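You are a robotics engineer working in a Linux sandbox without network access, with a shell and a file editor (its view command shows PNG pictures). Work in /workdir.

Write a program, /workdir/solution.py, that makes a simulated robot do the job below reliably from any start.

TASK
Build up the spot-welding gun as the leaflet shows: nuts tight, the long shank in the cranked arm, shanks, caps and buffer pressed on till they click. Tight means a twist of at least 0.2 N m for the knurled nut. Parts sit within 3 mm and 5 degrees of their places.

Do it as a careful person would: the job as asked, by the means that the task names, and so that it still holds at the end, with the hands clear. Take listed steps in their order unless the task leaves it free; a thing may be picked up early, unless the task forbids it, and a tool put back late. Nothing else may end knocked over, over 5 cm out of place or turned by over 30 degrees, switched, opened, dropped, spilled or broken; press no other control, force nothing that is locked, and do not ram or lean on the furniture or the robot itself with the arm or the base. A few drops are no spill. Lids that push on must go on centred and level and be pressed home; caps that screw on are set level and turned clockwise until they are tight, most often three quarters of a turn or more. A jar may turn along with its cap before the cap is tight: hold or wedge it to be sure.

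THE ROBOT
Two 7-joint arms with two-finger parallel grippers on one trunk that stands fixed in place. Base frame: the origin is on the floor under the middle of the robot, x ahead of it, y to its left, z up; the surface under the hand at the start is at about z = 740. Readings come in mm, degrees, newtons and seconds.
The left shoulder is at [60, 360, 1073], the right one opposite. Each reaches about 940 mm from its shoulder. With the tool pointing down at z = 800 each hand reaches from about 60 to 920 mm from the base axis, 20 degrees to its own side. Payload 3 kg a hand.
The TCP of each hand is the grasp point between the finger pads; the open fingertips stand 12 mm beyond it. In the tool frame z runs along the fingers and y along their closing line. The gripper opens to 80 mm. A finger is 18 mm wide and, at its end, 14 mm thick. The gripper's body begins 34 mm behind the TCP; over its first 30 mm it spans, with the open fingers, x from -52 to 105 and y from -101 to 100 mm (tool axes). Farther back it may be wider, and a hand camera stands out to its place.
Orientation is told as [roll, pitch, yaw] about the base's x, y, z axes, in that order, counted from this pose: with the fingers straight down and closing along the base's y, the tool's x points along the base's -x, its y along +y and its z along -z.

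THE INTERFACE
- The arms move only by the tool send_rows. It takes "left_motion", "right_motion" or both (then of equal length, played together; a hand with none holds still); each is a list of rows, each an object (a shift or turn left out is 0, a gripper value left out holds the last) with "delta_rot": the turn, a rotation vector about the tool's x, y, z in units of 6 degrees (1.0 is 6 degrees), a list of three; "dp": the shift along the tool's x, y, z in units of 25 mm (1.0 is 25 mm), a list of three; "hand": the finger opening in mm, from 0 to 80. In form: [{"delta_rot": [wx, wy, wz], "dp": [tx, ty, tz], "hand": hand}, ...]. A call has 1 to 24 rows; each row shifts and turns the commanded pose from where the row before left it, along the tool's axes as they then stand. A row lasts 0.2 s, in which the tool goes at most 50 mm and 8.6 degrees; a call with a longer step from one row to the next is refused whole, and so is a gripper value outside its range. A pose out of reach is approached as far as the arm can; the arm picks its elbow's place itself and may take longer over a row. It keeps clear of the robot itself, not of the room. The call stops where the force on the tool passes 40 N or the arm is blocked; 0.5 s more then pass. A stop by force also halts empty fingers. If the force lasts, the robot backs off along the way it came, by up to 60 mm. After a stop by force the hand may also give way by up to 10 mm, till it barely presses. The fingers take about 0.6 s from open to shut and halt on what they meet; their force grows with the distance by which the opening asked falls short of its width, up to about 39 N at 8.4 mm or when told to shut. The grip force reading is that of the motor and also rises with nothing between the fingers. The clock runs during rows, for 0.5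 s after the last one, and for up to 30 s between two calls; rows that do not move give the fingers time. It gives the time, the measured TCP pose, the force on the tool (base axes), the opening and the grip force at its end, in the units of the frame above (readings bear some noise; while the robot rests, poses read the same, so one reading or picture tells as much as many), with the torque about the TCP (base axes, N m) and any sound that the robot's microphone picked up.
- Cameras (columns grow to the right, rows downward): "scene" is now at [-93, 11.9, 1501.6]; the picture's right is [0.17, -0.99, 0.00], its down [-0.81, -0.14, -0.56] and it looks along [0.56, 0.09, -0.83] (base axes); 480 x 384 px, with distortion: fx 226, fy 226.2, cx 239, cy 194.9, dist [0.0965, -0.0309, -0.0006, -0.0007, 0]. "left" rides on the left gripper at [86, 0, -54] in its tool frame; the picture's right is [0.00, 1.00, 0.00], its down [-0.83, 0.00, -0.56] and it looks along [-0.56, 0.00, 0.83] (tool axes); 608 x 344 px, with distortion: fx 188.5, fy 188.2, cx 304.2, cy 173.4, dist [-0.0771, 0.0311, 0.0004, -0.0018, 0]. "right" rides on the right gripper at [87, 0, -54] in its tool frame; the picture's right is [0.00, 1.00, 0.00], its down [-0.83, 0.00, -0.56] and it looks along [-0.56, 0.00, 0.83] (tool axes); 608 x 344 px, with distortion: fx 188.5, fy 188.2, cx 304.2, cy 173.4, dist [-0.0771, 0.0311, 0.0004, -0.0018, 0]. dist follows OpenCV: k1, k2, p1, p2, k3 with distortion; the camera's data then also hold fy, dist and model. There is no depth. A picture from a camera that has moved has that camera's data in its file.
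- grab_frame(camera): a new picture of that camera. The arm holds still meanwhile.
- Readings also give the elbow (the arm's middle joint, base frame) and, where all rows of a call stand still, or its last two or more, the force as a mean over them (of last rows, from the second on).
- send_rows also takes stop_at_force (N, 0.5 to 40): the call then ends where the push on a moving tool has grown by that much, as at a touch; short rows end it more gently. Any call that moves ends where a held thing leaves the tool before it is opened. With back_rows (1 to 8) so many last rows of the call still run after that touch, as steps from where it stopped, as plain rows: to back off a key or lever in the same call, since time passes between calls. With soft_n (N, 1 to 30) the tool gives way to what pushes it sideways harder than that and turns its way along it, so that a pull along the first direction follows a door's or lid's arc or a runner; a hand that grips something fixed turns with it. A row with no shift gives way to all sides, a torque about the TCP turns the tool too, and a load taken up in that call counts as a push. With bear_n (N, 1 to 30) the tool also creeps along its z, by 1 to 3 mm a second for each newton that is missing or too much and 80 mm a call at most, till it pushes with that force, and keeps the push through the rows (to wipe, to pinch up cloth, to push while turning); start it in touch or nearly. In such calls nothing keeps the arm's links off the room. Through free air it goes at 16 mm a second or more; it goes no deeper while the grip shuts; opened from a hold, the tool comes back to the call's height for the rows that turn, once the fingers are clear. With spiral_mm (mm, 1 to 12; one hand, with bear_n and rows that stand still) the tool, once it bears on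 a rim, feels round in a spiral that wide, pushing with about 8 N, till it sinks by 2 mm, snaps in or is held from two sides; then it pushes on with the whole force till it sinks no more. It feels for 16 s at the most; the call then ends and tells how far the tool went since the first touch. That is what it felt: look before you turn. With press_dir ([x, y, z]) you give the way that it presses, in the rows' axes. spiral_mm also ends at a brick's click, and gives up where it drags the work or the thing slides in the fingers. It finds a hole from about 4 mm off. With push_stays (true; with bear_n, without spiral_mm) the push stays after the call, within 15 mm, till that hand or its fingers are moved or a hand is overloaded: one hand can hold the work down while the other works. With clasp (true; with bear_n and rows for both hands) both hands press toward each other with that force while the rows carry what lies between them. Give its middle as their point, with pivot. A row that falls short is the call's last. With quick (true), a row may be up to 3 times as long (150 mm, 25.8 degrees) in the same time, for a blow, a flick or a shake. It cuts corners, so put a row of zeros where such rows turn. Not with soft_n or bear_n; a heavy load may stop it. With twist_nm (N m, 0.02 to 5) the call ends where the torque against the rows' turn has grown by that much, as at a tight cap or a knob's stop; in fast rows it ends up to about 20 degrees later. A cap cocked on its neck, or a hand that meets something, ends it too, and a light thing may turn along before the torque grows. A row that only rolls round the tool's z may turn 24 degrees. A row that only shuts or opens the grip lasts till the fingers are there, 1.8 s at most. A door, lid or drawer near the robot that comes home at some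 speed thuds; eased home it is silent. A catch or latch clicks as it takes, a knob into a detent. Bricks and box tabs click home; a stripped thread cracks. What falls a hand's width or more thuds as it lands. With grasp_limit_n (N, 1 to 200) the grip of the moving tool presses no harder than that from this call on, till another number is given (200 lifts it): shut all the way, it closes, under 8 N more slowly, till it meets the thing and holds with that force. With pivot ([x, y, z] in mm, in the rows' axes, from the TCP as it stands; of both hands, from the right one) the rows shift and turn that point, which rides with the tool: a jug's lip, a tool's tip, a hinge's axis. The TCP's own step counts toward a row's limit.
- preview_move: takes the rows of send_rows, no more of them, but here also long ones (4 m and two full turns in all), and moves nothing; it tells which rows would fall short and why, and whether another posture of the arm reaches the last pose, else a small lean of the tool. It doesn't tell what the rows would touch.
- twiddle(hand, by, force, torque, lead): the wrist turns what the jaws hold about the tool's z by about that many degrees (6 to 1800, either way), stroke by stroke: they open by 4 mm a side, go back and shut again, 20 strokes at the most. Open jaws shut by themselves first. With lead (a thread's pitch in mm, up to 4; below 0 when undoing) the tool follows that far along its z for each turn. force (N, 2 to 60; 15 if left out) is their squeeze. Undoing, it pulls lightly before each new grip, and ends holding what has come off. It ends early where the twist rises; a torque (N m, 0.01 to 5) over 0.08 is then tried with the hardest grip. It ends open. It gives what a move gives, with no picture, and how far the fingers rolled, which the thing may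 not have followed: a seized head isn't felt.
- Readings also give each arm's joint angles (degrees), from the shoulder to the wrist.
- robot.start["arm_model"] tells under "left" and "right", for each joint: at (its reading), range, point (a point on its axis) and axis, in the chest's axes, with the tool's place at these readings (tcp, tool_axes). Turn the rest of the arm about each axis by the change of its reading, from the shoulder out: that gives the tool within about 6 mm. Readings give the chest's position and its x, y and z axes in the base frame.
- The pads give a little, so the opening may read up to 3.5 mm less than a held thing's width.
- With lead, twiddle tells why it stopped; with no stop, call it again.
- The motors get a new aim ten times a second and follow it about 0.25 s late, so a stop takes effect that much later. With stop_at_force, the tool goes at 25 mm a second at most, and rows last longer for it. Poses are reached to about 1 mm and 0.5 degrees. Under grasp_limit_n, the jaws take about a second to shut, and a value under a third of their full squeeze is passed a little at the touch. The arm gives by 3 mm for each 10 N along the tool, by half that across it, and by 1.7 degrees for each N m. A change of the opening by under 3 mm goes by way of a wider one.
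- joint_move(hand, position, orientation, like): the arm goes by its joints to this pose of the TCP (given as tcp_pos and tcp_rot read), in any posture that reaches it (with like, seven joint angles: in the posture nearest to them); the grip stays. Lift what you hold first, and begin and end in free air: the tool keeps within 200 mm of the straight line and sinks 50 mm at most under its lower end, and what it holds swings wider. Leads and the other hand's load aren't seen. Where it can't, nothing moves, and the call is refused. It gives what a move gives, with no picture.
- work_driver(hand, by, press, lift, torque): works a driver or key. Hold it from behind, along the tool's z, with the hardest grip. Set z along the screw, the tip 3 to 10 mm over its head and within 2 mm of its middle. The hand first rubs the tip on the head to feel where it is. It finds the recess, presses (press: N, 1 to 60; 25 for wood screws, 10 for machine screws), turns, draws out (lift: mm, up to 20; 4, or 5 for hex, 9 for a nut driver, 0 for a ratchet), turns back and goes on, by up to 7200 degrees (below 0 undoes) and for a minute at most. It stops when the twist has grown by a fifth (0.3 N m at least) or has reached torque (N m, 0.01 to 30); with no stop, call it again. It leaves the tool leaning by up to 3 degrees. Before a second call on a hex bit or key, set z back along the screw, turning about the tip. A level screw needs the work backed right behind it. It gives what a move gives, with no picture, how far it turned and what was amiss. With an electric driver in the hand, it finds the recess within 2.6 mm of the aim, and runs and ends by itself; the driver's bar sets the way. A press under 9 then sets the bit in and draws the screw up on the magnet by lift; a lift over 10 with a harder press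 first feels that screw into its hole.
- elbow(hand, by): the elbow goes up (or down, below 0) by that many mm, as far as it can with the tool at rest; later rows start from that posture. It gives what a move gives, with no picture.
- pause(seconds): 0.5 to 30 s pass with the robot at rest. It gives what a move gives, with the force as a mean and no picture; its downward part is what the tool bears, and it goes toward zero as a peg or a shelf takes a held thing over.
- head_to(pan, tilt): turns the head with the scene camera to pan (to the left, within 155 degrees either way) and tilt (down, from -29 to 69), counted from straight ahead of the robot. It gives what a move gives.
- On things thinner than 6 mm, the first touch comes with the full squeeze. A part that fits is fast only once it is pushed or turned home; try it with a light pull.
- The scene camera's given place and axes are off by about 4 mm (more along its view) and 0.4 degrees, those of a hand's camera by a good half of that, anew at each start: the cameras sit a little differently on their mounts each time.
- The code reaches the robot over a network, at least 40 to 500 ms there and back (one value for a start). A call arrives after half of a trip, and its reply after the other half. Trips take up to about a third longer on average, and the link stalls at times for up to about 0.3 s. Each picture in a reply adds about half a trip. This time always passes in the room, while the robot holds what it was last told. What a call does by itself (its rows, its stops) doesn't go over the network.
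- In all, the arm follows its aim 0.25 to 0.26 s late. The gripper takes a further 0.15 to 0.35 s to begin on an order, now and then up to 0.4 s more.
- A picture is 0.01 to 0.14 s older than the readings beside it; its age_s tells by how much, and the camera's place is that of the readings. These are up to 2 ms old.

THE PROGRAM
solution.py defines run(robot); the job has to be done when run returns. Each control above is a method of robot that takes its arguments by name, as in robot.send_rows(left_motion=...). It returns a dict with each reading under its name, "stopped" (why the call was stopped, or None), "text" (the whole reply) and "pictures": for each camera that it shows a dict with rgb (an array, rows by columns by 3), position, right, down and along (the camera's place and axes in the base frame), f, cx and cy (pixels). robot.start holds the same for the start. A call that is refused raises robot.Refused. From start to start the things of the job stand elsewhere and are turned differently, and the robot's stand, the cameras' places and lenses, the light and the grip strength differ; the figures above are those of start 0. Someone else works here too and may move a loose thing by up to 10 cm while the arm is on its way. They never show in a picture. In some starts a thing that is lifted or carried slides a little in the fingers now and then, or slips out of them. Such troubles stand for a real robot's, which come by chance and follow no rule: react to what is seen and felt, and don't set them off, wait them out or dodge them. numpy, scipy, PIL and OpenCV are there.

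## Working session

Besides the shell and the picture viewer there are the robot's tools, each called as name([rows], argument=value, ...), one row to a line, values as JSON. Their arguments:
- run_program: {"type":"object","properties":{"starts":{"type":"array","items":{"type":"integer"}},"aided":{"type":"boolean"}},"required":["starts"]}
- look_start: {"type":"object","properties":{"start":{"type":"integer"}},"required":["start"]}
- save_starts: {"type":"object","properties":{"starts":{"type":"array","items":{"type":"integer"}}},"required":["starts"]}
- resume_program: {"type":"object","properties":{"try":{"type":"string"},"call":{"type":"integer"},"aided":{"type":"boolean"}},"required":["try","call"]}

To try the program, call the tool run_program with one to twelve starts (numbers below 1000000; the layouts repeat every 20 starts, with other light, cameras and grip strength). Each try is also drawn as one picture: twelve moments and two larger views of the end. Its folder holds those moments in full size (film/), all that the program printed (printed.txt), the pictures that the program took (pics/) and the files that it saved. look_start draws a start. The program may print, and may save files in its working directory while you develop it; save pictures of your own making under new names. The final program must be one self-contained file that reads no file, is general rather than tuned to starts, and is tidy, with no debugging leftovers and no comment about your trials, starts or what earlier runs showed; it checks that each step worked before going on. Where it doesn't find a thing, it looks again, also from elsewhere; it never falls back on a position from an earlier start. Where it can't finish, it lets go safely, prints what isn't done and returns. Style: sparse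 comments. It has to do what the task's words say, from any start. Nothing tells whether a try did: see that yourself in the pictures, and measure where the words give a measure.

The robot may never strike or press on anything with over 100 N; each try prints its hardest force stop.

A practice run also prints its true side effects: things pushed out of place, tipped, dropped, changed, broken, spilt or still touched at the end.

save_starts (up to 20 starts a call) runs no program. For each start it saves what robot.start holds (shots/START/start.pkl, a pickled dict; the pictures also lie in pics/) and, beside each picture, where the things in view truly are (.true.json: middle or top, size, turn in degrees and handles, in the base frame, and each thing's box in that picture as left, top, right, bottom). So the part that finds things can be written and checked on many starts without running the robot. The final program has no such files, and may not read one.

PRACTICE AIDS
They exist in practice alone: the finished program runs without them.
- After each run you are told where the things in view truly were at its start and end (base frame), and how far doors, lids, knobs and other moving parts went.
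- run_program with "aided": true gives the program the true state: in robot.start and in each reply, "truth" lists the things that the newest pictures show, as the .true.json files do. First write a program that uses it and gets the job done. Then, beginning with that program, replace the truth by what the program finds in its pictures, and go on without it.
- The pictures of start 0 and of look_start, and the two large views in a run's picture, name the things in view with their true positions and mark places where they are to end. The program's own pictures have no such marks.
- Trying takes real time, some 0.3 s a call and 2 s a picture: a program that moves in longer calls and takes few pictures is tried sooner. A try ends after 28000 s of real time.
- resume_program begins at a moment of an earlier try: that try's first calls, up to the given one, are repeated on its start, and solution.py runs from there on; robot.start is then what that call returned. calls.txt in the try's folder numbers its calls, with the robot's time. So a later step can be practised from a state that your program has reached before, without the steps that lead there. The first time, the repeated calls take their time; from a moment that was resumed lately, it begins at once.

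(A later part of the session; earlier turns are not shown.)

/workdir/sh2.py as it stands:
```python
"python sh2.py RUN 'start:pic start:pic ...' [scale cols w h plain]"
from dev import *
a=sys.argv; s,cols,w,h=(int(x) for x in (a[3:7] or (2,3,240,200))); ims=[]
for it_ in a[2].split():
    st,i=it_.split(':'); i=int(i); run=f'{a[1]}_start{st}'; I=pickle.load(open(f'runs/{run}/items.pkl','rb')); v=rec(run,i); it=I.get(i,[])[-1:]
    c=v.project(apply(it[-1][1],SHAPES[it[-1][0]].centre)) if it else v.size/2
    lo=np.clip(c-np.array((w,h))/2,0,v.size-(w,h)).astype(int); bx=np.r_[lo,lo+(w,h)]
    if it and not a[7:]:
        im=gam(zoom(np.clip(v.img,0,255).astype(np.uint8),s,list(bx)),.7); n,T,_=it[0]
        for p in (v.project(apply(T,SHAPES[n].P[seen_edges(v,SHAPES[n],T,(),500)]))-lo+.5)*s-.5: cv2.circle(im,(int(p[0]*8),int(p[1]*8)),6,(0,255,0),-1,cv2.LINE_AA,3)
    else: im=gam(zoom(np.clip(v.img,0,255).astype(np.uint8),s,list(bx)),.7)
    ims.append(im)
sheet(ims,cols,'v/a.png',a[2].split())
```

```bash
cd /workdir && export OMP_NUM_THREADS=1 PYTHONPATH=.:$PYTHONPATH; python lg.py 021_start94 16,18 i | cut -c1-170 | head -90; python lg.py 021_start95 15 | cut -c1-190 | head -24; python sh2.py 021 '94:108 94:109 94:110 94:111 94:118 94:119 95:109 95:110 95:111 95:113 95:115 95:119' 2 3 260 200 plain
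```

```text
STEP 16 short shank t1816.3 pic93
 choose 8.9 relay R2/0 y89 short shank [397.6 -54.7 756.2] t89 1s
  approach p94 q0.82 off [0.1 0.3 -0.0] -0.5 
  take gap 36.0/37.3 q0.73 
 !set_down
 !search short shank [300.3 100.4 748.6]
  elbow sag 74
 !review 3 last p98 forgot [] found ['short shank [309.9 104.9 748.0] t86'] missing []
 choose 3.6 fit L0/10 y-60 short shank [309.9 104.9 748.0] t86 0s
  approach p99 q0.59 off [-0.8 -2.2 0.0] 7.2 
  take gap 14.2/16.0 q0.51 
  register p101 host [-6.4 -99.8 35.0] -0.3  <T[-0.9 1.1 0.1] t0 y0>
  hold p101 1.03/0.51 [0.0 0.0 0.0] [0.0 0.0 0.0] 
    . at [0.5 0.4 24.2] F [-0.3 -0.2 0.6] 
    . at [-0.4 -0.4 17.7] F [-0.6 0.6 0.2] 
    . at [0.9 0.3 16.4] F [-1.5 -0.6 -0.2] 
    . at [0.1 -0.2 15.2] F [0.6 0.8 -0.8] 
    . at [0.3 0.3 13.8] F [-0.1 0.9 -0.7] 
    . at [0.4 0.0 12.8] F [0.4 0.5 -0.4] 
    . at [0.7 -0.5 11.7] F [0.3 1.0 -0.8] 
    . at [0.9 0.2 5.6] F [-0.1 -2.8 -0.2] 
    . at [1.1 0.2 3.2] F [-0.4 -1.7 -0.7] 
    . at [0.8 -0.3 2.0] F [-1.0 0.2 -0.2] 
    . at [0.7 -0.0 1.8] F [1.8 -2.4 0.7] 
    . at [0.6 0.1 1.4] F [0.9 -1.3 1.6] 
    . at [0.4 -0.4 0.5] F [-1.0 1.4 3.0] ['snap']
    . at [0.3 -0.4 0.5] F [-2.9 0.3 -1.0] ['snap']
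    . at [0.4 -0.4 0.5] F [-1.0 1.1 2.4] ['snap']
    . at [0.4 -0.4 0.5] F [0.6 -2.4 3.4] ['snap']
    . at [0.3 -0.4 0.5] F [-4.0 0.5 -0.1] ['snap']
    . at [0.3 -0.3 0.5] F [-0.1 -2.6 0.7] ['snap']
    . at [0.4 -0.3 0.5] F [-0.3 -3.2 1.1] ['snap']
  push calls 19 at [0.4 -0.3 0.5] drop 0 misses  ['snap'] pitch 3
  fast ['snap']
STEP 18 cap t2030.7 pic106
 choose 1.0 fit L0/0 y-1 cap [402.2 -151.8 756.2] t89 0s
  approach p107 q0.62 off [1.2 -0.2 0.0] 1.4 
  take gap 14.6/16.0 q0.63 
  elbow sag 72
  register p109 host [-6.5 -99.7 35.0] -0.2  <T[-0.9 0.9 0.1] t0 y0>
  hold p109 0.94/0.63 [0.0 0.0 0.0] [0.0 0.0 0.0] 
    . at [-0.0 -0.1 16.3] F [0.3 -0.7 1.0] 
    . at [0.5 -0.5 10.2] F [-0.3 -0.5 -0.4] 
    . at [-0.7 0.2 8.9] F [0.1 0.8 -1.4] 
    . at [0.6 -0.1 8.9] F [0.4 0.6 -0.5] 
    . at [-0.2 -0.9 7.1] F [-0.4 0.7 0.2] 
    . at [0.2 0.1 5.6] F [0.8 -1.3 0.0] 
    . at [0.2 -0.3 4.7] F [0.3 0.5 0.1] 
    . at [-0.3 -0.4 2.7] F [2.3 0.8 -0.6] 
    . at [-0.3 -0.4 2.7] F [0.2 0.4 -0.7] 
    . at [0.2 -0.1 1.5] F [0.6 -1.8 1.0] 
    . at [0.1 -0.1 1.3] F [1.2 -1.5 3.7] 
    . at [0.1 -0.1 1.3] F [1.4 -1.7 2.5] 
    . at [0.1 -0.1 1.1] F [1.7 -1.5 5.9] 
    . at [0.3 -0.4 1.3] F [-1.2 0.1 1.8] 
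    . at [0.3 -0.4 1.3] F [-1.2 -0.3 2.1] 
    . at [0.3 -0.4 1.3] F [-1.2 0.2 1.7] 
    . at [0.2 -0.4 1.5] F [-0.7 0.7 0.2] 
  push calls 17 at [0.2 -0.4 1.5] drop 0 misses  [] pitch 0
  register p110 host [-7.0 -99.8 35.0] -0.0  <T[-0.6 0.5 0.1] t0 y0>
 !pinch failed 4:60.8 ^1.2 6:48.1 ['pop', 'snap']
 !search cap [434.7 363.4 775.0]
  register p113 host [-1.1 0.9 35.0] -1.6  <T[-0.4 1.2 0.1] t0 y-0>
 !review 3 last p113 forgot [] found ['cap [427.0 361.9 747.9] t89'] missing []
 !not fast ['pop', 'snap']
 choose inf None None 1s
 choose 1.5 fit L0/0 y-179 cap [400.2 -198.8 756.0] t89 0s
  approach p114 q0.72 off [-1.2 0.3 0.0] -1.1 
  take gap 15.1/16.0 q0.51 
  elbow sag 81
  register p116 host [-6.4 -99.8 35.0] -0.5  <T[-0.2 1.0 0.1] t0 y-0>
  hold p116 1.18/0.51 [0.0 0.0 0.0] [0.0 0.0 0.0] 
    . at [-0.1 -0.1 17.1] F [-1.3 0.2 -1.3] ['pop', 'snap']
    . at [0.0 0.3 11.3] F [0.2 0.5 -0.1] ['pop', 'snap']
    . at [0.3 0.0 9.7] F [0.2 0.1 -0.0] ['pop', 'snap']
    . at [0.3 -0.3 8.7] F [0.3 -0.7 -0.1] ['pop', 'snap']
    . at [0.3 -0.1 7.3] F [1.4 0.5 -0.2] ['pop', 'snap']
    . at [-0.5 -0.3 6.4] F [-0.3 -0.0 -0.1] ['pop', 'snap']
    . at [0.2 0.1 5.1] F [-0.4 -2.9 0.8] ['pop', 'snap']
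    . at [0.0 0.5 4.1] F [-0.5 -2.0 0.9] ['pop', 'snap']
    . at [0.0 -0.1 2.1] F [-0.3 -0.2 1.0] ['pop', 'snap']
    . at [-0.1 -0.0 1.9] F [1.2 -1.1 3.8] ['pop', 'snap']
    . at [-0.2 -0.0 1.9] F [0.0 -1.6 2.7] ['pop', 'snap']
    . at [-0.2 -0.0 1.9] F [0.5 -0.7 1.9] ['pop', 'snap']
    . at [-0.0 -0.2 1.8] F [1.2 0.9 6.9] ['pop', 'snap']
    . at [0.1 -0.2 1.8] F [0.1 0.3 5.3] ['pop', 'snap']
    . at [0.2 -0.1 2.0] F [1.0 1.1 0.5] ['pop', 'snap']
  push calls 15 at [0.2 -0.1 2.0] drop 0 misses  ['pop', 'snap'] pitch 0
  register p117 host [-6.9 -99.9 35.0] -0.3  <T[0.2 0.6 0.1] t0 y0>
  pinch 4:61.1 ^1.2 6:61.1 9:61.1 12:59.7* ['pop', 'snap', 'snap', 'pop']
STEP 15 nut t1389.5 pic101
 choose 2.4 fit R24/0 y-13 nut [273.3 -118.1 750.3] t49 <T[1.7 -0.9 -3.3] t0> 0s
  approach p102 q0.57 off [-0.3 0.1 -0.0] 3.4  <T[2.0 -0.9 -3.3] t0>
  take gap 24.3/25.2 q0.48  <T[1.7 0.6 -2.6] t0>
  register p104 host [-1.2 0.6 35.0] -1.2  <T[0.5 -0.2 -0.2] t0 y0>
  hold p104 0.72/0.48 [-0.3 0.1 -1.0] [0.0 7.6 0.0]  <T[3.7 0.9 -2.8] t49>
  register p105 host [-1.2 0.8 35.0] -1.0  <T[0.5 -0.2 -0.2] t0 y0>
  hold p105 0.82/0.48 [0.0 0.0 0.0] [0.0 0.0 0.0]  <T[3.6 0.2 -2.3] t56>
 !push failed calls 47 at [0.8 -2.0 21.3] drop 0 misses [-1.6 2.0] [-1.6 -0.3] [-1.4 -0.4] [-1.4 0.1] [-1.2 -0.3] [0.3 0.8] [0.5 -1.0] [0.8 0.8] [2.2 0.0] [] pitch 32
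  register p106 host [-1.2 0.3 35.0] -1.1  <T[0.9 -0.2 -0.2] t0 y0>
 !hold p106 0.62/0.48 [1.6 0.3 2.5] [0.0 -6.8 0.0]  <T[-2.3 -0.2 0.8] t56>
  elbow sag 86
  register p107 host [-1.3 -0.2 35.0] -1.4  <T[0.9 -0.2 -0.2] t0 y0>
  hold p107 0.69/0.48 [-0.4 0.0 0.4] [0.0 -8.1 0.0]  <T[2.7 1.6 0.8] t49>
  elbow sag 82
  register p108 host [-1.2 0.1 35.0] -1.8  <T[-0.0 0.2 -0.2] t0 y1>
  hold p108 0.84/0.48 [0.0 0.0 0.0] [0.0 0.0 0.0]  <T[2.8 1.5 0.3] t41>
 !push failed calls 59 at [1.1 0.0 17.8] drop 0 misses [0.9 0.4] [0.8 0.6] [0.1 -0.3] [-0.9 -0.5] [0.6 1.3] [-0.6 1.0] [0.0 -1.0] [2.5 -1.1] [2.1 0.3] [] pitch 17
 !set_down
 !search nut [349.5 100.2 750.0]
 !review 3 last p111 forgot [] found ['nut [347.8 99.4 747.3] t0 <T[3.2 1.6 2.7] t49>'] missing []
 choose 0.3 fit L0/0 y-45 nut [347.8 99.4 747.3] t0 <T[3.2 1.6 2.7] t49> 0s
  approach p112 q0.56 off [2.4 -0.8 0.0] 0.0  <T[0.9 2.4 2.7] t49>
  take gap 23.1/25.2 q0.50  <T[1.1 1.7 2.5] t47>
```

View /workdir/v/a.png

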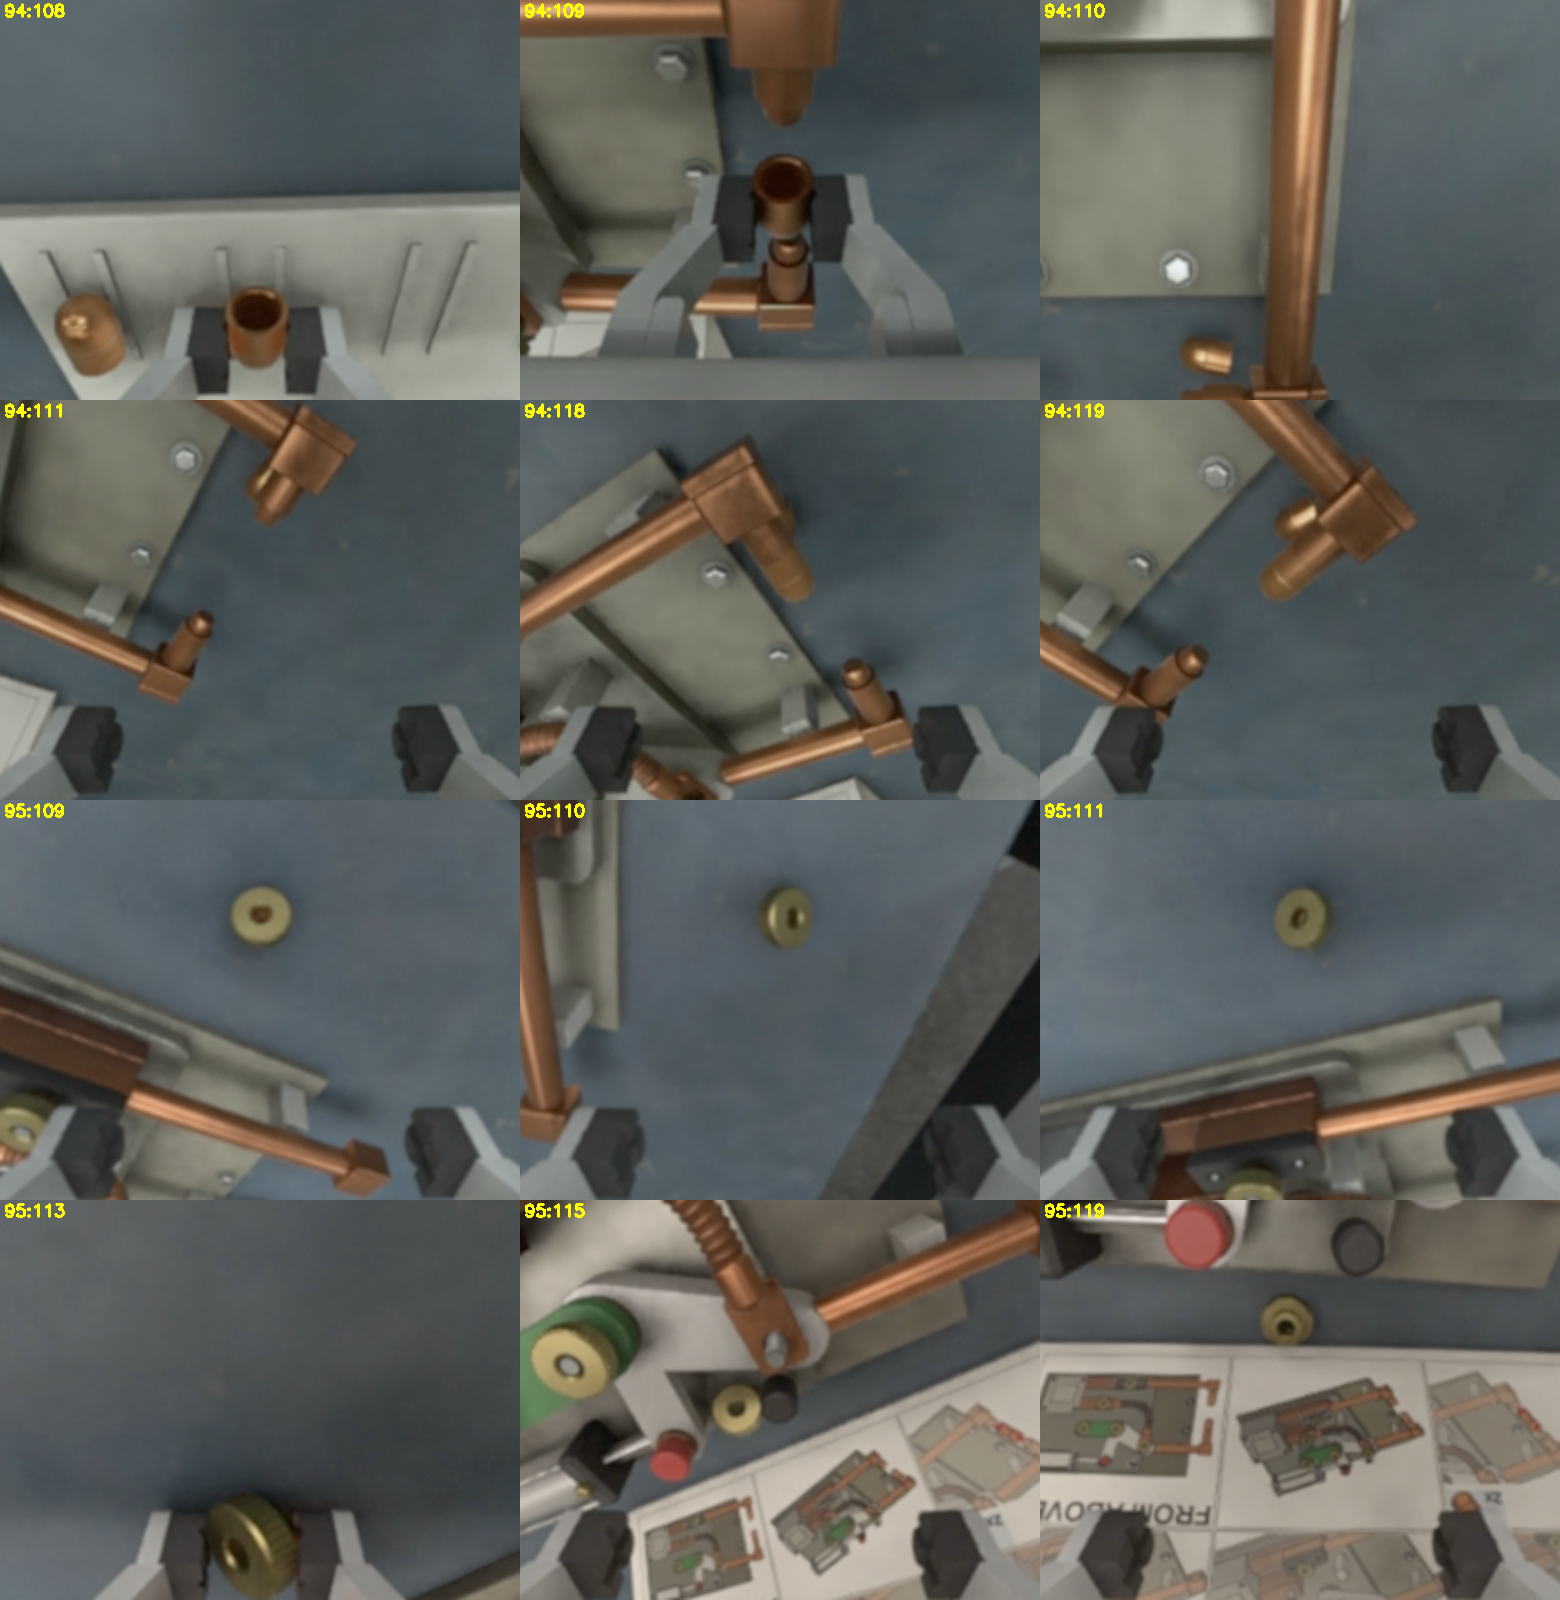

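```bash
cd /workdir && wc -l src/*.py && cat build.sh && cat src/e_plan.py
```

```text
   262 src/a_geom.py
   115 src/b_model.py
   181 src/c_view.py
   232 src/d_arm.py
   525 src/e_plan.py
    52 src/f_move.py
   111 src/g_find.py
   287 src/h_parts.py
    53 src/k_steps.py
   168 src/m_job.py
   161 src/n_hands.py
   504 src/p_fit.py
  2651 total
cat src/[a-y]_*.py > solution.py; [ "$1" = final ] || cat hook.py $1 >> solution.py; python -m py_compile solution.py && wc -l solution.py


# ---------------------------------------------------------------- the bench and the ways to take hold of things

def at(x, y, z, yaw=0):
    return shift(x, y, z) @ turn(Z, yaw)


def across(angle):
    return turn(Z, angle)[:3, 0]


# Where a part is pinched: the point, the closing line (None on a round part), the width there,
# how far the fingertips may go past the point, and a cost for the less handy ones.
HOLDS = {
    'straight arm': [((x, 0, 10), Y, 16, 7, abs(x + 63) / 6) for x in (-63, -53, -73, -85)],
    'clamp plate': [((x, 0, 5), Y, 24, 4, abs(x) / 12) for x in (0, -12, 12, -22, 22)] + [((0, 0, 5), X, 66, 4, 2)],
    'nut': [((0, 0, 10), None, 25.2, 6, 0), ((0, 0, 11.5), None, 25.2, 3, 2), ((0, 0, 7), None, 25.2, 3, 3)],
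    'buffer': [((0, 0, 11), None, 18, 7, 0), ((0, 0, 13), None, 18, 4, 1.5), ((0, 0, 5), None, 18, 4, 3)],
    'washer': [((0, 0, 2.4), None, 34, 8, 0)],
    'sleeve': [((0, 0, 21), None, 19.6, 8, 0), ((0, 0, 25), None, 19.6, 4, 1.5)],
    'cranked arm': [((*CRANK_STUD, 30), across(a), 7.6, 5, abs(a - 116) / 40) for a in (116, 86, 146, 56, 176, 26)]
    + [((*s * across(151)[:2], 10), across(61), 37.4 - s / 8, 7, 3 + abs(s - 63) / 6) for s in (63, 56, 48)],
    'large bush': [((0, 0, 22), None, 30, 4, 0), ((0, 0, 5), None, 17.4, 4, 2)],
    'small bush': [((0, 0, 12), None, 20, 4, 0), ((0, 0, 2), None, 11.4, 3, 3), ((0, 0, 2), None, 11.4, 0.5, 4)],
    'pin': [((0, 0, 33), None, 18, 4, 0), ((0, 0, 11), None, 7.8, 4, 4)],
    'side plate': [((x, 0, 5), Y, 32, 4, abs(x) / 12) for x in (0, -12, 12, -24, 24)],
    'shunt': [((-87, 10.3, 7), across(44), 16, 5.5, 0), ((-76, 3.7, 7), across(69), 14, 5.5, 0.7),
              ((-94, 20.7, 7), across(25.5), 15, 5.5, 1.5)],
    'short shank': [((0, 0, 27), None, 16, 4, 0)],
    'long shank': [((0, 0, 33), None, 16, 4, 0)],
    'cap': [((0, 0, 11), None, 16, 4, 0)],
}
ROUND = {name for name, holds in HOLDS.items() if holds[0][1] is None}
# One that lies on its side can also be taken by its two ends.
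for _name in ROUND - {'washer'}:
    _length = SHAPES[_name].points[:, 2].max()
    HOLDS[_name].append(((0, 0, _length / 2), Z, _length, 4, 3))
TWO_WAY = {'clamp plate', 'side plate'}
ELECTRODE = {'short shank', 'long shank', 'cap'}
# These tip in the fingers unless the hand stands square over them.
HEAVY = {'straight arm', 'cranked arm', 'shunt'}
# The tilts at which a part can lie, the handiest first.
RESTS = {'nut': (0, 90, 180, 49), 'buffer': (0, 90, 180), 'sleeve': (0, 90), 'large bush': (0, 73, 180), 'small bush': (0, 67, 180),
         'pin': (0, 79, 180), 'short shank': (90,), 'long shank': (90,), 'cap': (90, 0, 180), 'clamp plate': (0, 90)}
# How far off such a tilt it may be let go and still come to lie so.
LEEWAYS = {('pin', 0): 2, ('nut', 90): 13, ('small bush', 67): 35}
# How far over its seat a part may be let go.
DROPS = {'washer': (0, 8, 14), 'sleeve': (0, 6), 'large bush': (3,), 'small bush': (3,)}
PITCHES = (0, 10, -10, 18, -18, 25, -25, 32, -31, 39, -36, 45, 52)


class Part:
    def __init__(self, name, pose):
        self.name, self.shape, self.pose = name, SHAPES[name], pose
        self.step = None
        self.just_found = self.strayed = False

    @property
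    def centre(self):
        return apply(self.pose, self.shape.centre)

    @property
    def floor(self):
        return apply(self.pose, self.shape.points)[:, 2].min()

    @property
    def lying(self):
        return self.name in ROUND and abs(self.pose[2, 2]) < 0.8

    def overlaps(self, other):
        return any(b.shape.distance(apply(inv(b.pose) @ a.pose, [s.centre for s in a.shape.solids])).min() < 2
                   for a, b in ((self, other), (other, self)))


@functools.cache
def part_bulk(name):
    return Bulk([(s, np.eye(4)) for s in SHAPES[name].solids])


class Bench:
    def __init__(self, gun, tray, leaflet):
        self.gun, self.tray, self.leaflet = gun, tray, leaflet
        self.outline, self.parts, self.step = None, [], None
        self.empty_grabs = []

    def things(self, without=None):
        fixed = [(GUN, self.gun), (TRAY, self.tray), (LEAFLET, self.leaflet)]
        return fixed + [(p.shape, p.pose) for p in self.parts if p is not without]

    def loose(self, name=None):
        return [p for p in self.parts if p.step is None and name in (None, p.name)]

    def fitted(self, name):
        return next(p for p in self.parts if p.step and p.name == name)

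    def seat(self, step):
        T = (self.gun if step.host == 'gun' else self.fitted(step.host).pose) @ step.seat
        if step.name == 'shunt':
            terminal = apply(self.gun, (*STUDS['terminal'][:2], 55))
            T = at(*terminal, heading(apply(T, (*FAR_LUG, 0)) - terminal) - heading(FAR_LUG))
        return T

    def studs(self):
        cranks = [p for p in self.parts if p.name == 'cranked arm']
        return np.vstack([apply(self.gun, list(STUDS.values()))] + [apply(p.pose, (*CRANK_STUD, 40)) for p in cranks])

    def move_host(self, host, pose):
        host.pose = pose
        for part in self.parts:
            if part.step and part.step.host == host.name:
                part.pose = self.seat(part.step)

    def obstacles(self, near, reach, without=None, above=0):
        """The solids within reach of a point that stand higher than a level."""
        placed = [(s, T) for shape, T in self.things(without) for s in shape.solids
                  if norm(apply(T, s.centre) - near) < reach + s.radius and apply(T, s.points)[:, 2].max() > above]
        return Bulk(placed or [(LEAFLET.solids[0], self.leaflet)])

    def ground(self, part):
        """The level that the fingers have to stay above: the tray's pegs leave room under a part, its cradles take some."""
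        point = apply(inv(self.tray), (*part.centre[:2], BENCH_LEVEL + 4))
        if TRAY.solids[0].distance(point)[0] > 0:
            return part.floor
        in_cradle = part.lying and abs(point[1] + 60) < 32 and min(abs(point[0] - x) for x in CRADLES) < 4
        return BENCH_LEVEL + 11 if in_cradle else min(part.floor, BENCH_LEVEL + 8)

    def levels_under(self, point, without=None):
        """The heights of the surfaces that lie over and under the point."""
        levels = {BENCH_LEVEL}
        for shape, T in self.things(without):
            for solid in shape.solids if norm((apply(T, shape.centre) - point)[:2]) < shape.radius else []:
                top = apply(T, solid.points)[:, 2].max()
                if solid.distance(apply(inv(T), (*point[:2], top - 0.5)))[0] < 0:
                    levels.add(round(top, 1))
        return levels

    def headroom(self, part, things=None):
        """How well the part clears what overhangs it when it is lifted straight up."""
        floor, reach = part.floor, 50 + part.shape.radius
        over = [(s, T) for shape, T in things or self.things(part) for s in shape.solids
                if norm(apply(T, s.centre) - part.centre) < reach + s.radius and apply(T, s.points)[:, 2].min() > floor + 4]
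        return min(Bulk(over).clearance(part_bulk(part.name), shift(0, 0, h) @ part.pose) for h in (8, 20, 32, 45)) if over else 25

    def admits(self, part):
        """Whether the part can lie so: it touches something, and is not sunk in a block of the gun. It may stand on a post."""
        P = apply(inv(self.gun) @ part.pose, np.vstack([part.shape.P[::3], part.shape.centre]))
        sunk = -min(s.distance(P).min() for s in GUN.solids if s.paint != 'steel' or s.radius > 35)
        air = min(part.floor - BENCH_LEVEL, self.obstacles(part.centre, part.shape.radius).clearance(part_bulk(part.name), part.pose))
        inside = any(other.shape.distance(apply(inv(other.pose), part.centre))[0] < 0 for other in self.parts if other.step)
        return sunk < 4.5 and air < 3.5 and part.floor > BENCH_LEVEL - 2.5 and not inside

    def margin(self, part, T):
        """How far inside the bench's edges the part would be."""
        return -self.outline.distance(apply(T, part.shape.points)).max()

    @contextlib.contextmanager
    def supposing(self, part, pose):
        before, part.pose = part.pose, pose
        yield
        part.pose = before


def spun_to(pose, direction):
    """The pose of a round part, turned about its own axis till its y lies toward the direction."""
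    return pose @ turn(Z, heading(direction @ pose[:3, :3]) - 90)


def on_bench(shape, T, level=BENCH_LEVEL):
    return shift(0, 0, level - apply(T, shape.points)[:, 2].min()) @ T


def crowding(clearance, needed=1.0):
    return np.inf if clearance < needed else 4 * (max(0, 9 - clearance) / 8) ** 2


def effort(arm, T):
    strain = arm.strain(T)
    return np.inf if strain > 1 else 2 * strain ** 2 + 2 * strain ** 6


def fingertip_drop(tool, width):
    """How far the lowest corner of the fingers lies below the middle of their ends."""
    return 9 * abs(tool[2, 0]) + (width / 2 + 18) * abs(tool[2, 1])


class Grip:
    """One way to take a part: the tool's pose, the opening on the way in, and the part's pose in the tool."""

    laying_costs = {}

    def __init__(self, arm, part, pose, hold, tool, ground):
        self.arm, self.part, self.pose, self.hold, self.tool, self.ground = arm, part, pose, hold, tool, ground
        point, _, self.width, past, cost = hold
        self.cost, self.opening, self.quality = np.inf, None, None
        aside, _, ahead = (apply(pose, point) - tool[:3, 3]) @ tool[:3, :3]
        pitch, roll = np.degrees(np.arcsin(tool[2, :2]))
        lowest = tool[2, 3] + 12 * tool[2, 2] - fingertip_drop(tool, self.width)
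        least_past = 2 - 5 * abs(tool[2, 0]) if part.lying else -1
        if abs(aside) < 5 and least_past < 12 - ahead < past + 0.01 and lowest > ground + 0.69 and abs(roll) < 35:
            skew = min(angle_between(tool[:3, 2], -pose[:3, 2]) / 3, 4) if part.name in HEAVY else 0
            self.cost = (cost + skew + (pitch / 28) ** 2 + 0.3 * (pitch < -1) + abs(roll) / 8 + (aside / 4) ** 2
                         + (past - 12 + ahead) / 4 + effort(arm, tool))
            if self.cost < np.inf:
                self.cost += arm.awkwardness(tool)

    def held(self):
        return inv(self.tool) @ (self.pose if self.hold[1] is not None else spun_to(self.pose, self.tool[:3, 1]))

    @property
    def key(self):
        return self.arm.name, (self.held * (20, 20, 20, 0.5)).round().astype(int).tobytes()

    @property
    def laying_cost(self):
        key = self.part.name, self.width, self.key[1]
        if key not in self.laying_costs:
            self.laying_costs[key] = least((np.inf,), *set_downs(self.part.name, self.width, self.held))[0]
        return self.laying_costs[key]

    def varied(self, v):
        point = apply(self.pose, self.hold[0])
        tool = turned_about(self.tool, point, self.tool[:3, 1], 4 * v[0]) @ shift(2 * v[1], 0, v[2])
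        if self.hold[1] is None:
            tool = turned_about(tool, point, self.pose[:3, 2], 4 * v[3])
        return Grip(self.arm, self.part, self.pose, self.hold, tool, self.ground)


def grip_poses(part, pose, point, closing):
    """The tool's poses with its fingers on either side of the point."""
    if closing is None:
        level = spun_to(pose, np.cross(Z, pose[:3, 2] + 1e-3 * X))
        spins = [half + s for half in (0, 180) for s in (0, 6, -6, 11, -11, 17, -17)] if part.lying else range(0, 360, 15)
        lines = [level[:3, :3] @ across(90 + spin) for spin in spins]
    else:
        lines = [side * pose[:3, :3] @ closing for side in (1, -1)]
    return [tool_pose(point, heading(line) - 90, pitch, np.degrees(np.arcsin(line[2])))
            for line in lines if abs(line[2]) < 0.57 for pitch in PITCHES]


def grips(bench, arms, part):
    return grips_in_reach(bench, arms, part) if bench.headroom(part) > -2.5 else []


def grips_in_reach(bench, arms, part):
    """The handiest come first."""
    poses, ground, found = [part.pose], bench.ground(part), []
    if part.name == 'sleeve' and part.lying:
        poses.append(turned_about(part.pose, part.centre, Z, 180))
    for pose, hold in itertools.product(poses, HOLDS[part.name]):
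        point, closing, width, past, _ = hold
        for tool in grip_poses(part, pose, apply(pose, point), closing):
            depth = min(past, (tool[2, 3] - ground - 0.7 - fingertip_drop(tool, width)) / -tool[2, 2])
            found += [Grip(arm, part, pose, hold, tool @ shift(0, 0, depth - 12), ground) for arm in arms]
    return sorted((g for g in found if g.cost < np.inf), key=lambda g: g.cost)


def hand_room(around, tool, gap, needed=1):
    """The hand's clearance at the pose and on its way down to it."""
    room = 25
    for height in (0, 12, 26, 45):
        if room >= needed:
            room = min(room, around.clearance(hand_bulk(round(gap)), shift(0, 0, height) @ tool))
    return room


def room_cost(around, floor, tool, width, slack, give=0):
    """The cost of the hand's nearness to other things, and the widest safe opening."""
    best = np.inf, width + slack[-1]
    if hand_bulk(None).lowest(tool) > floor + 3:
        for extra in slack:
            cost = crowding(hand_room(around, tool, width + extra, 1 - give) + give) + (slack[0] - extra) / 6
            best = min(best, (cost, width + extra))
            if cost < 0.5:
                break
    return best


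def fouls_part(grip):
    hand = hand_bulk(round(grip.width + 2) if grip.part.name in ROUND else None)
    return hand.clearance(part_bulk(grip.part.name), grip.held) < 0.3


def grip_room(around, grip):
    if fouls_part(grip):
        return np.inf
    cost, grip.opening = room_cost(around, grip.ground, grip.tool, grip.width, (14, 9, 5))
    return cost if cost < np.inf and around.clearance(hand_bulk(round(grip.width)), grip.tool) > 0 else np.inf


def surroundings(bench, part):
    return bench.obstacles(part.centre, 260, part, bench.ground(part) + 1)


def with_eased(bench, part, options):
    """The grips, and with them the most promising ones shifted and leaned into what room there is."""
    around, starts = surroundings(bench, part), []

    def tightness(grip):
        if grip.cost == np.inf or hand_bulk(None).lowest(grip.tool) < grip.ground + 3 or fouls_part(grip):
            return np.inf
        return grip.cost + 2 * crowding(hand_room(around, grip.tool, grip.width + 6, -4), -np.inf)

    for _, grip in cheapest((tightness(g), g) for g in options):
        if len(starts) < 10 and all(g.arm is not grip.arm or apart(g.tool, grip.tool) > 35 for g in starts):
            starts.append(grip)
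    return sorted(options + [climb(tightness, g, Grip.varied, 120)[1] for g in starts], key=lambda g: g.cost)


def free_grips(bench, part, options):
    """The grips that have room, with their costs."""
    around = surroundings(bench, part)
    for grip in options:
        cost = grip.cost + grip_room(around, grip)
        if cost < np.inf:
            yield cost, grip


def best_way_in(grip, target, around, give=0):
    """The cost of bringing the held part to its place, the part's pose there, and how far over it to let go."""
    name, held, options, best = grip.part.name, grip.held, [], (np.inf, None, 0)
    for spin in range(0, 360, 15) if name in ROUND else (0, 180) if name in TWO_WAY else (0,):
        tool = target @ turn(Z, spin) @ inv(held)
        lean = angle_between(tool[:3, 2], -Z)
        if lean < 70 and abs(tool[2, 1]) < 0.55:
            slant = (lean / 40) ** 2 + max(lean - 46, 0) / 3 + 6 * abs(tool[2, 1])
            options.append((effort(grip.arm, tool) + slant + grip.arm.awkwardness(tool), tool))
    for (cost, tool), drop in itertools.product(cheapest(options), DROPS.get(name, (0,))):
        if cost + drop / 8 < best[0]:
            cost += drop / 8 + room_cost(around, BENCH_LEVEL, shift(0, 0, drop + 2) @ tool, grip.width, (7,), give)[0] / 2
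            if cost < best[0]:
                best = cost, tool @ held, drop
    return best


def plan_direct(bench, part, options, target, bound=np.inf):
    """The cost of the best grip that both lifts the part and brings it to the target, and that grip."""
    here, there = surroundings(bench, part), bench.obstacles(target[:3, 3], 330, part)
    ways, best = {}, (bound, None)
    for grip in options:
        if grip.cost >= best[0]:
            break
        if grip.key not in ways:
            ways[grip.key] = best_way_in(grip, target, there)[0]
        if grip.cost + ways[grip.key] < best[0]:
            best = least(best, (grip.cost + ways[grip.key] + grip_room(here, grip), grip))
    return best if best[1] else (np.inf, None)


LEANS = np.array([tool_pose((0, 0, 0), 0, pitch, roll) for pitch in range(-60, 61, 2) for roll in range(-24, 25, 6)])


def set_downs(name, width, held):
    """How the held part can be set on the bench: the cost, its pose when let go, and the pose it comes to rest in."""
    shape, poses, options = SHAPES[name], LEANS @ held, []
    up = poses[:, 2, :3]
    rests = [(0, 0), (0, 180)] if name in TWO_WAY | {'washer', 'sleeve'} else [(0, RESTS.get(name, (0,))[0])]
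    for rank, rest in rests + list(enumerate(RESTS.get(name, ())))[1:]:
        leeway = LEEWAYS.get((name, rest), 18 if name in ROUND - {'washer'} and not rest % 180 else 32)
        side = unit(up * (1, 1, 0) if name in ROUND else up * Y)
        wanted = np.sin(np.radians(rest)) * side + np.cos(np.radians(rest)) * Z
        off = np.degrees(np.arccos(np.clip((up * wanted).sum(1), -1, 1)))
        costs = 9 * rank ** 2 + (off / 12) ** 2 + 2 * (1 + LEANS[:, 2, 2]) + 3 * abs(LEANS[:, 2, 1])
        for k in sorted(np.flatnonzero(off <= leeway), key=costs.__getitem__):
            if options and costs[k] > options[0][0]:
                break
            T = on_bench(shape, shift(-apply(poses[k], shape.centre)) @ poses[k])
            body, fingers = (hand_bulk(gap).lowest(T @ inv(held)) - BENCH_LEVEL for gap in (None, round(width + 8)))
            lift = 0 if body > 3.5 and fingers > 0.3 else max(6 - body, 3 - fingers)
            # A small part that is to fall on its side anyway may be let go from a little higher.
            if lift <= (14 if name in ROUND and rest % 180 else 0):
                fallen = turned_about(T, apply(T, shape.centre), unit(np.cross(T[:3, :3] @ wanted[k], Z)), off[k])
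                cost = costs[k] + crowding(body + lift) / 2 + lift / 2
                options = cheapest(options + [(cost, shift(0, 0, lift) @ T, on_bench(shape, fallen))], 1)
    return options


def free_spots(bench, arms, part, near):
    P = level_grid(200, 900, -600, 800, BENCH_LEVEL + 4, 25).reshape(-1, 3)
    room = np.min([shape.distance(apply(inv(T), P)) for shape, T in bench.things(part) + [(GUN_SPACE, bench.gun)]]
                  + [-bench.outline.distance(P)], 0)
    need = min(part.shape.radius, 50) + 22
    options = [(sum(min(effort(arm, tool_pose(p)), 4) for arm in arms) + norm(p - near) / 250 + 4 * need / r, p)
               for p, r in zip(P, room) if r > need]
    spots = []
    for _, p in cheapest(options):
        if all(norm(p - q) > 45 for q in spots):
            spots.append(p)
    return [p * (1, 1, 0) for p in spots]


def best_set_down(bench, arms, grip, held, target, onward):
    """A free spot for the held part: the cost, its pose when let go and at rest. onward() rates the pose at rest."""
    part, options = grip.part, []
    around = bench.obstacles(target[:3, 3], 2000, part)
    for cost, T, rest in set_downs(part.name, grip.width, held):
        for rank, spot in enumerate(free_spots(bench, arms, part, target[:3, 3])):
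            placings = [at(*spot, yaw) for yaw in range(0, 360, 30)]
            placings = cheapest((effort(grip.arm, S @ T @ inv(held)) + grip.arm.awkwardness(S @ T @ inv(held)), S) for S in placings)
            roomy = [(c, S) for c, S in placings if bench.margin(part, S @ T) > 18 and around.clearance(part_bulk(part.name), S @ T) > 15
                     and around.clearance(hand_bulk(round(grip.width + 14)), S @ T @ inv(held)) > 8]
            for c, S in roomy[:1] if part.name in ROUND and rest[2, 2] > 0.9 else roomy[::3]:
                with bench.supposing(part, S @ rest):
                    options.append((cost + c + rank / 10 + onward(), S @ T, S @ rest))
            if len(cheapest(options)) >= 4 or len(options) > 24:
                break
    return least((np.inf, None, None), *options)


def anywhere(bench, arms, grip):
    """A pose for the held part on a free spot, with the hand upright."""
    tools = [tool_pose(spot, yaw) for spot in free_spots(bench, arms, grip.part, grip.arm.pose[:3, 3])[:5] for yaw in range(0, 360, 30)]
    around = bench.obstacles(tools[0][:3, 3], 2000, grip.part)
    poses = [on_bench(grip.part.shape, tool @ grip.held) for tool in tools]
    return min(poses, key=lambda T: effort(grip.arm, T @ inv(grip.held)) + max(0, 12 - bench.margin(grip.part, T))
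               + max(0, 12 - around.clearance(part_bulk(grip.part.name), T))
               + max(0, 8 - around.clearance(hand_bulk(round(grip.width + 14)), T @ inv(grip.held))))


def grip_cost(bench, arms, part):
    return min([cost for cost, _ in itertools.islice(free_grips(bench, part, grips(bench, arms, part)), 6)] + [np.inf])


def onward_cost(bench, arms, part, target):
    """What it takes to go on from where the part lies; a round one may have to be turned over first."""
    options = grips(bench, arms, part)
    cost = plan_direct(bench, part, options, target, 20)[0]
    if part.name in ROUND - ELECTRODE and part.pose[2, 2] < 0.8:
        around, cost = surroundings(bench, part), min(cost, 32)
        for grip in options:
            if 8 + grip.cost < cost and 8 + grip.cost + grip.laying_cost < cost:
                cost = min(cost, 8 + grip.cost + grip.laying_cost + grip_room(around, grip))
    return cost


def plan_relay(bench, arms, part, options, target):
    """The cost of the best grip for setting the part down the right way up and in easier reach, and that grip."""
    for _, cost, grip in cheapest([(cost + grip.laying_cost, cost, grip) for cost, grip in free_grips(bench, part, options)], 3):
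        cost += best_set_down(bench, arms, grip, grip.held, target, lambda: onward_cost(bench, arms, part, target))[0]
        if cost < np.inf:
            return cost, grip
    return np.inf, None


def presses_on(part):
    """The costs and poses of a shut hand that presses on top of the part."""
    P = apply(part.pose, part.shape.points)
    top = P[P[:, 2] > P[:, 2].max() - 0.5].mean(0)
    points = [top] if part.name in ROUND else [apply(part.pose, hold[0]) for hold in HOLDS[part.name][-5:]]
    for (rank, point), yaw, pitch in itertools.product(enumerate(points), range(0, 360, 15), (0, 12, -12, 22, -22, 32)):
        tool = tool_pose((*point[:2], top[2] + 6), yaw, pitch) @ shift(0, 0, -12)
        for _ in range(3):
            tool = shift(0, 0, -hand_bulk(0).clearance(part_bulk(part.name), inv(tool) @ part.pose)) @ tool
        yield (pitch / 20) ** 2 + rank / 2, tool


def pushes_on(part, way):
    """The costs and poses of a shut hand that stands behind a small part to push it that way."""
    P = apply(part.pose, part.shape.points) - part.centre
    for yaw, pitch, height in itertools.product(range(0, 360, 15), (0, 15, -15), (-0.6, 0, 0.5) if part.name in ROUND else ()):
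        tool = tool_pose(part.centre + height * P[:, 2].max() * Z, way + yaw, pitch) @ shift(0, 0, -12)
        fingers = np.array([(x, y, z) for x in (-9, 9) for y in (-15, 15) for z in (4, 12)]) @ tool[:3, :3].T + 12 * -tool[:3, 2]
        back = (fingers @ across(way)).max() - (P @ across(way)).min() + 2.5
        if tool[2, 3] + 12 * tool[2, 2] - fingertip_drop(tool, 0) > part.floor + 1.5:
            yield 2 + (wrap(yaw, 90) / 25) ** 2 + (pitch / 20) ** 2 + 3 * max(height, 0), shift(-back * across(way)) @ tool


def slides(bench, part, way, around):
    """How far the part can slide that way, and the shift to where it comes to rest, which may be on a lower level."""
    bulk, drop = part_bulk(part.name), 0
    start = min(around(0).clearance(bulk, part.pose), 0.5)
    for length in range(5, 181, 5):
        move = shift(length * across(way) - drop * Z)
        if around(drop).clearance(bulk, move @ part.pose) < start - 1.2 or bench.margin(part, move @ part.pose) < 15:
            return
        if length in (15, 30, 45, 60, 90, 120, 150, 180):
            under = [level for level in bench.levels_under(apply(move, part.centre), part) if level < part.floor + 3]
            fall = round(max(part.floor - max(under + [BENCH_LEVEL]), 0))
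            if fall < 3 or around(fall).clearance(bulk, shift(length * across(way) - fall * Z) @ part.pose) > 0:
                yield length, fall * (fall >= 3)
                if fall >= 3 and part.name in ROUND:
                    return


def plan_drag(bench, arms, part):
    """For a part that lies too tight for the fingers: the cost, arm, tool pose and shift to slide it out by a fingertip,
    and whether that presses on its top."""
    around = functools.cache(lambda fall: bench.obstacles(part.centre, 420, part, part.floor - fall + 1))
    samples = []
    for grip in grips_in_reach(bench, arms, part):
        if len(samples) < 40 and all(apart(grip.tool, other.tool) > 35 for other in samples) and not fouls_part(grip):
            samples.append(grip)

    def tightness(move, fall):
        best = 22 - min(around(fall).clearance(part_bulk(part.name), move @ part.pose), 25) / 3
        for grip in samples:
            cost = grip.cost + min(min(effort(arm, move @ grip.tool) for arm in arms), 30) - effort(grip.arm, grip.tool)
            if cost < best:
                best = min(best, cost + 1.5 * crowding(hand_room(around(fall), move @ grip.tool, grip.width + 9, -4), -np.inf))
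        return best

    def usable(options):
        options = [(cost + effort(arm, tool) + arm.awkwardness(tool), arm, tool) for cost, tool in options for arm in arms]
        return cheapest((cost + room_cost(around(0), part.floor, tool, 0, (2,))[0] / 2, arm, tool) for cost, arm, tool in cheapest(options))

    on_top, now, ends = usable(presses_on(part)), tightness(np.eye(4), 0), []
    for way in heading(part.pose[:3, 2]) * part.lying + np.arange(0, 360, 22.5):
        for length, fall in slides(bench, part, way, around):
            cost = tightness(shift(length * across(way) - fall * Z), fall)
            if cost < now - 0.5:
                ends.append((cost + length / 50 + fall / 10, way, length))
    behind, best = functools.cache(lambda way: usable(pushes_on(part, way))), (np.inf,)
    for cost, way, length in cheapest(ends):
        if cost >= best[0]:
            break
        rolling = 8 * part.lying * abs(across(way + 90) @ part.pose[:3, 2]) + 2 * part.lying
        options = [(c + rolling, arm, tool, True) for c, arm, tool in on_top] + [(*o, False) for o in behind(way)]
        for extra, arm, tool, pressing in cheapest(options):
            if cost + extra >= best[0]:
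                break
            path = [shift(s * across(way)) @ tool for s in np.arange(length + 3, 0, -7)]
            if arm.strain(path[0]) < 1 and all(around(0).clearance(hand_bulk(2), T) > 1.2 for T in path):
                best = cost + extra, arm, tool, (length + 2.5 * (not pressing)) * across(way), pressing
    return best
```

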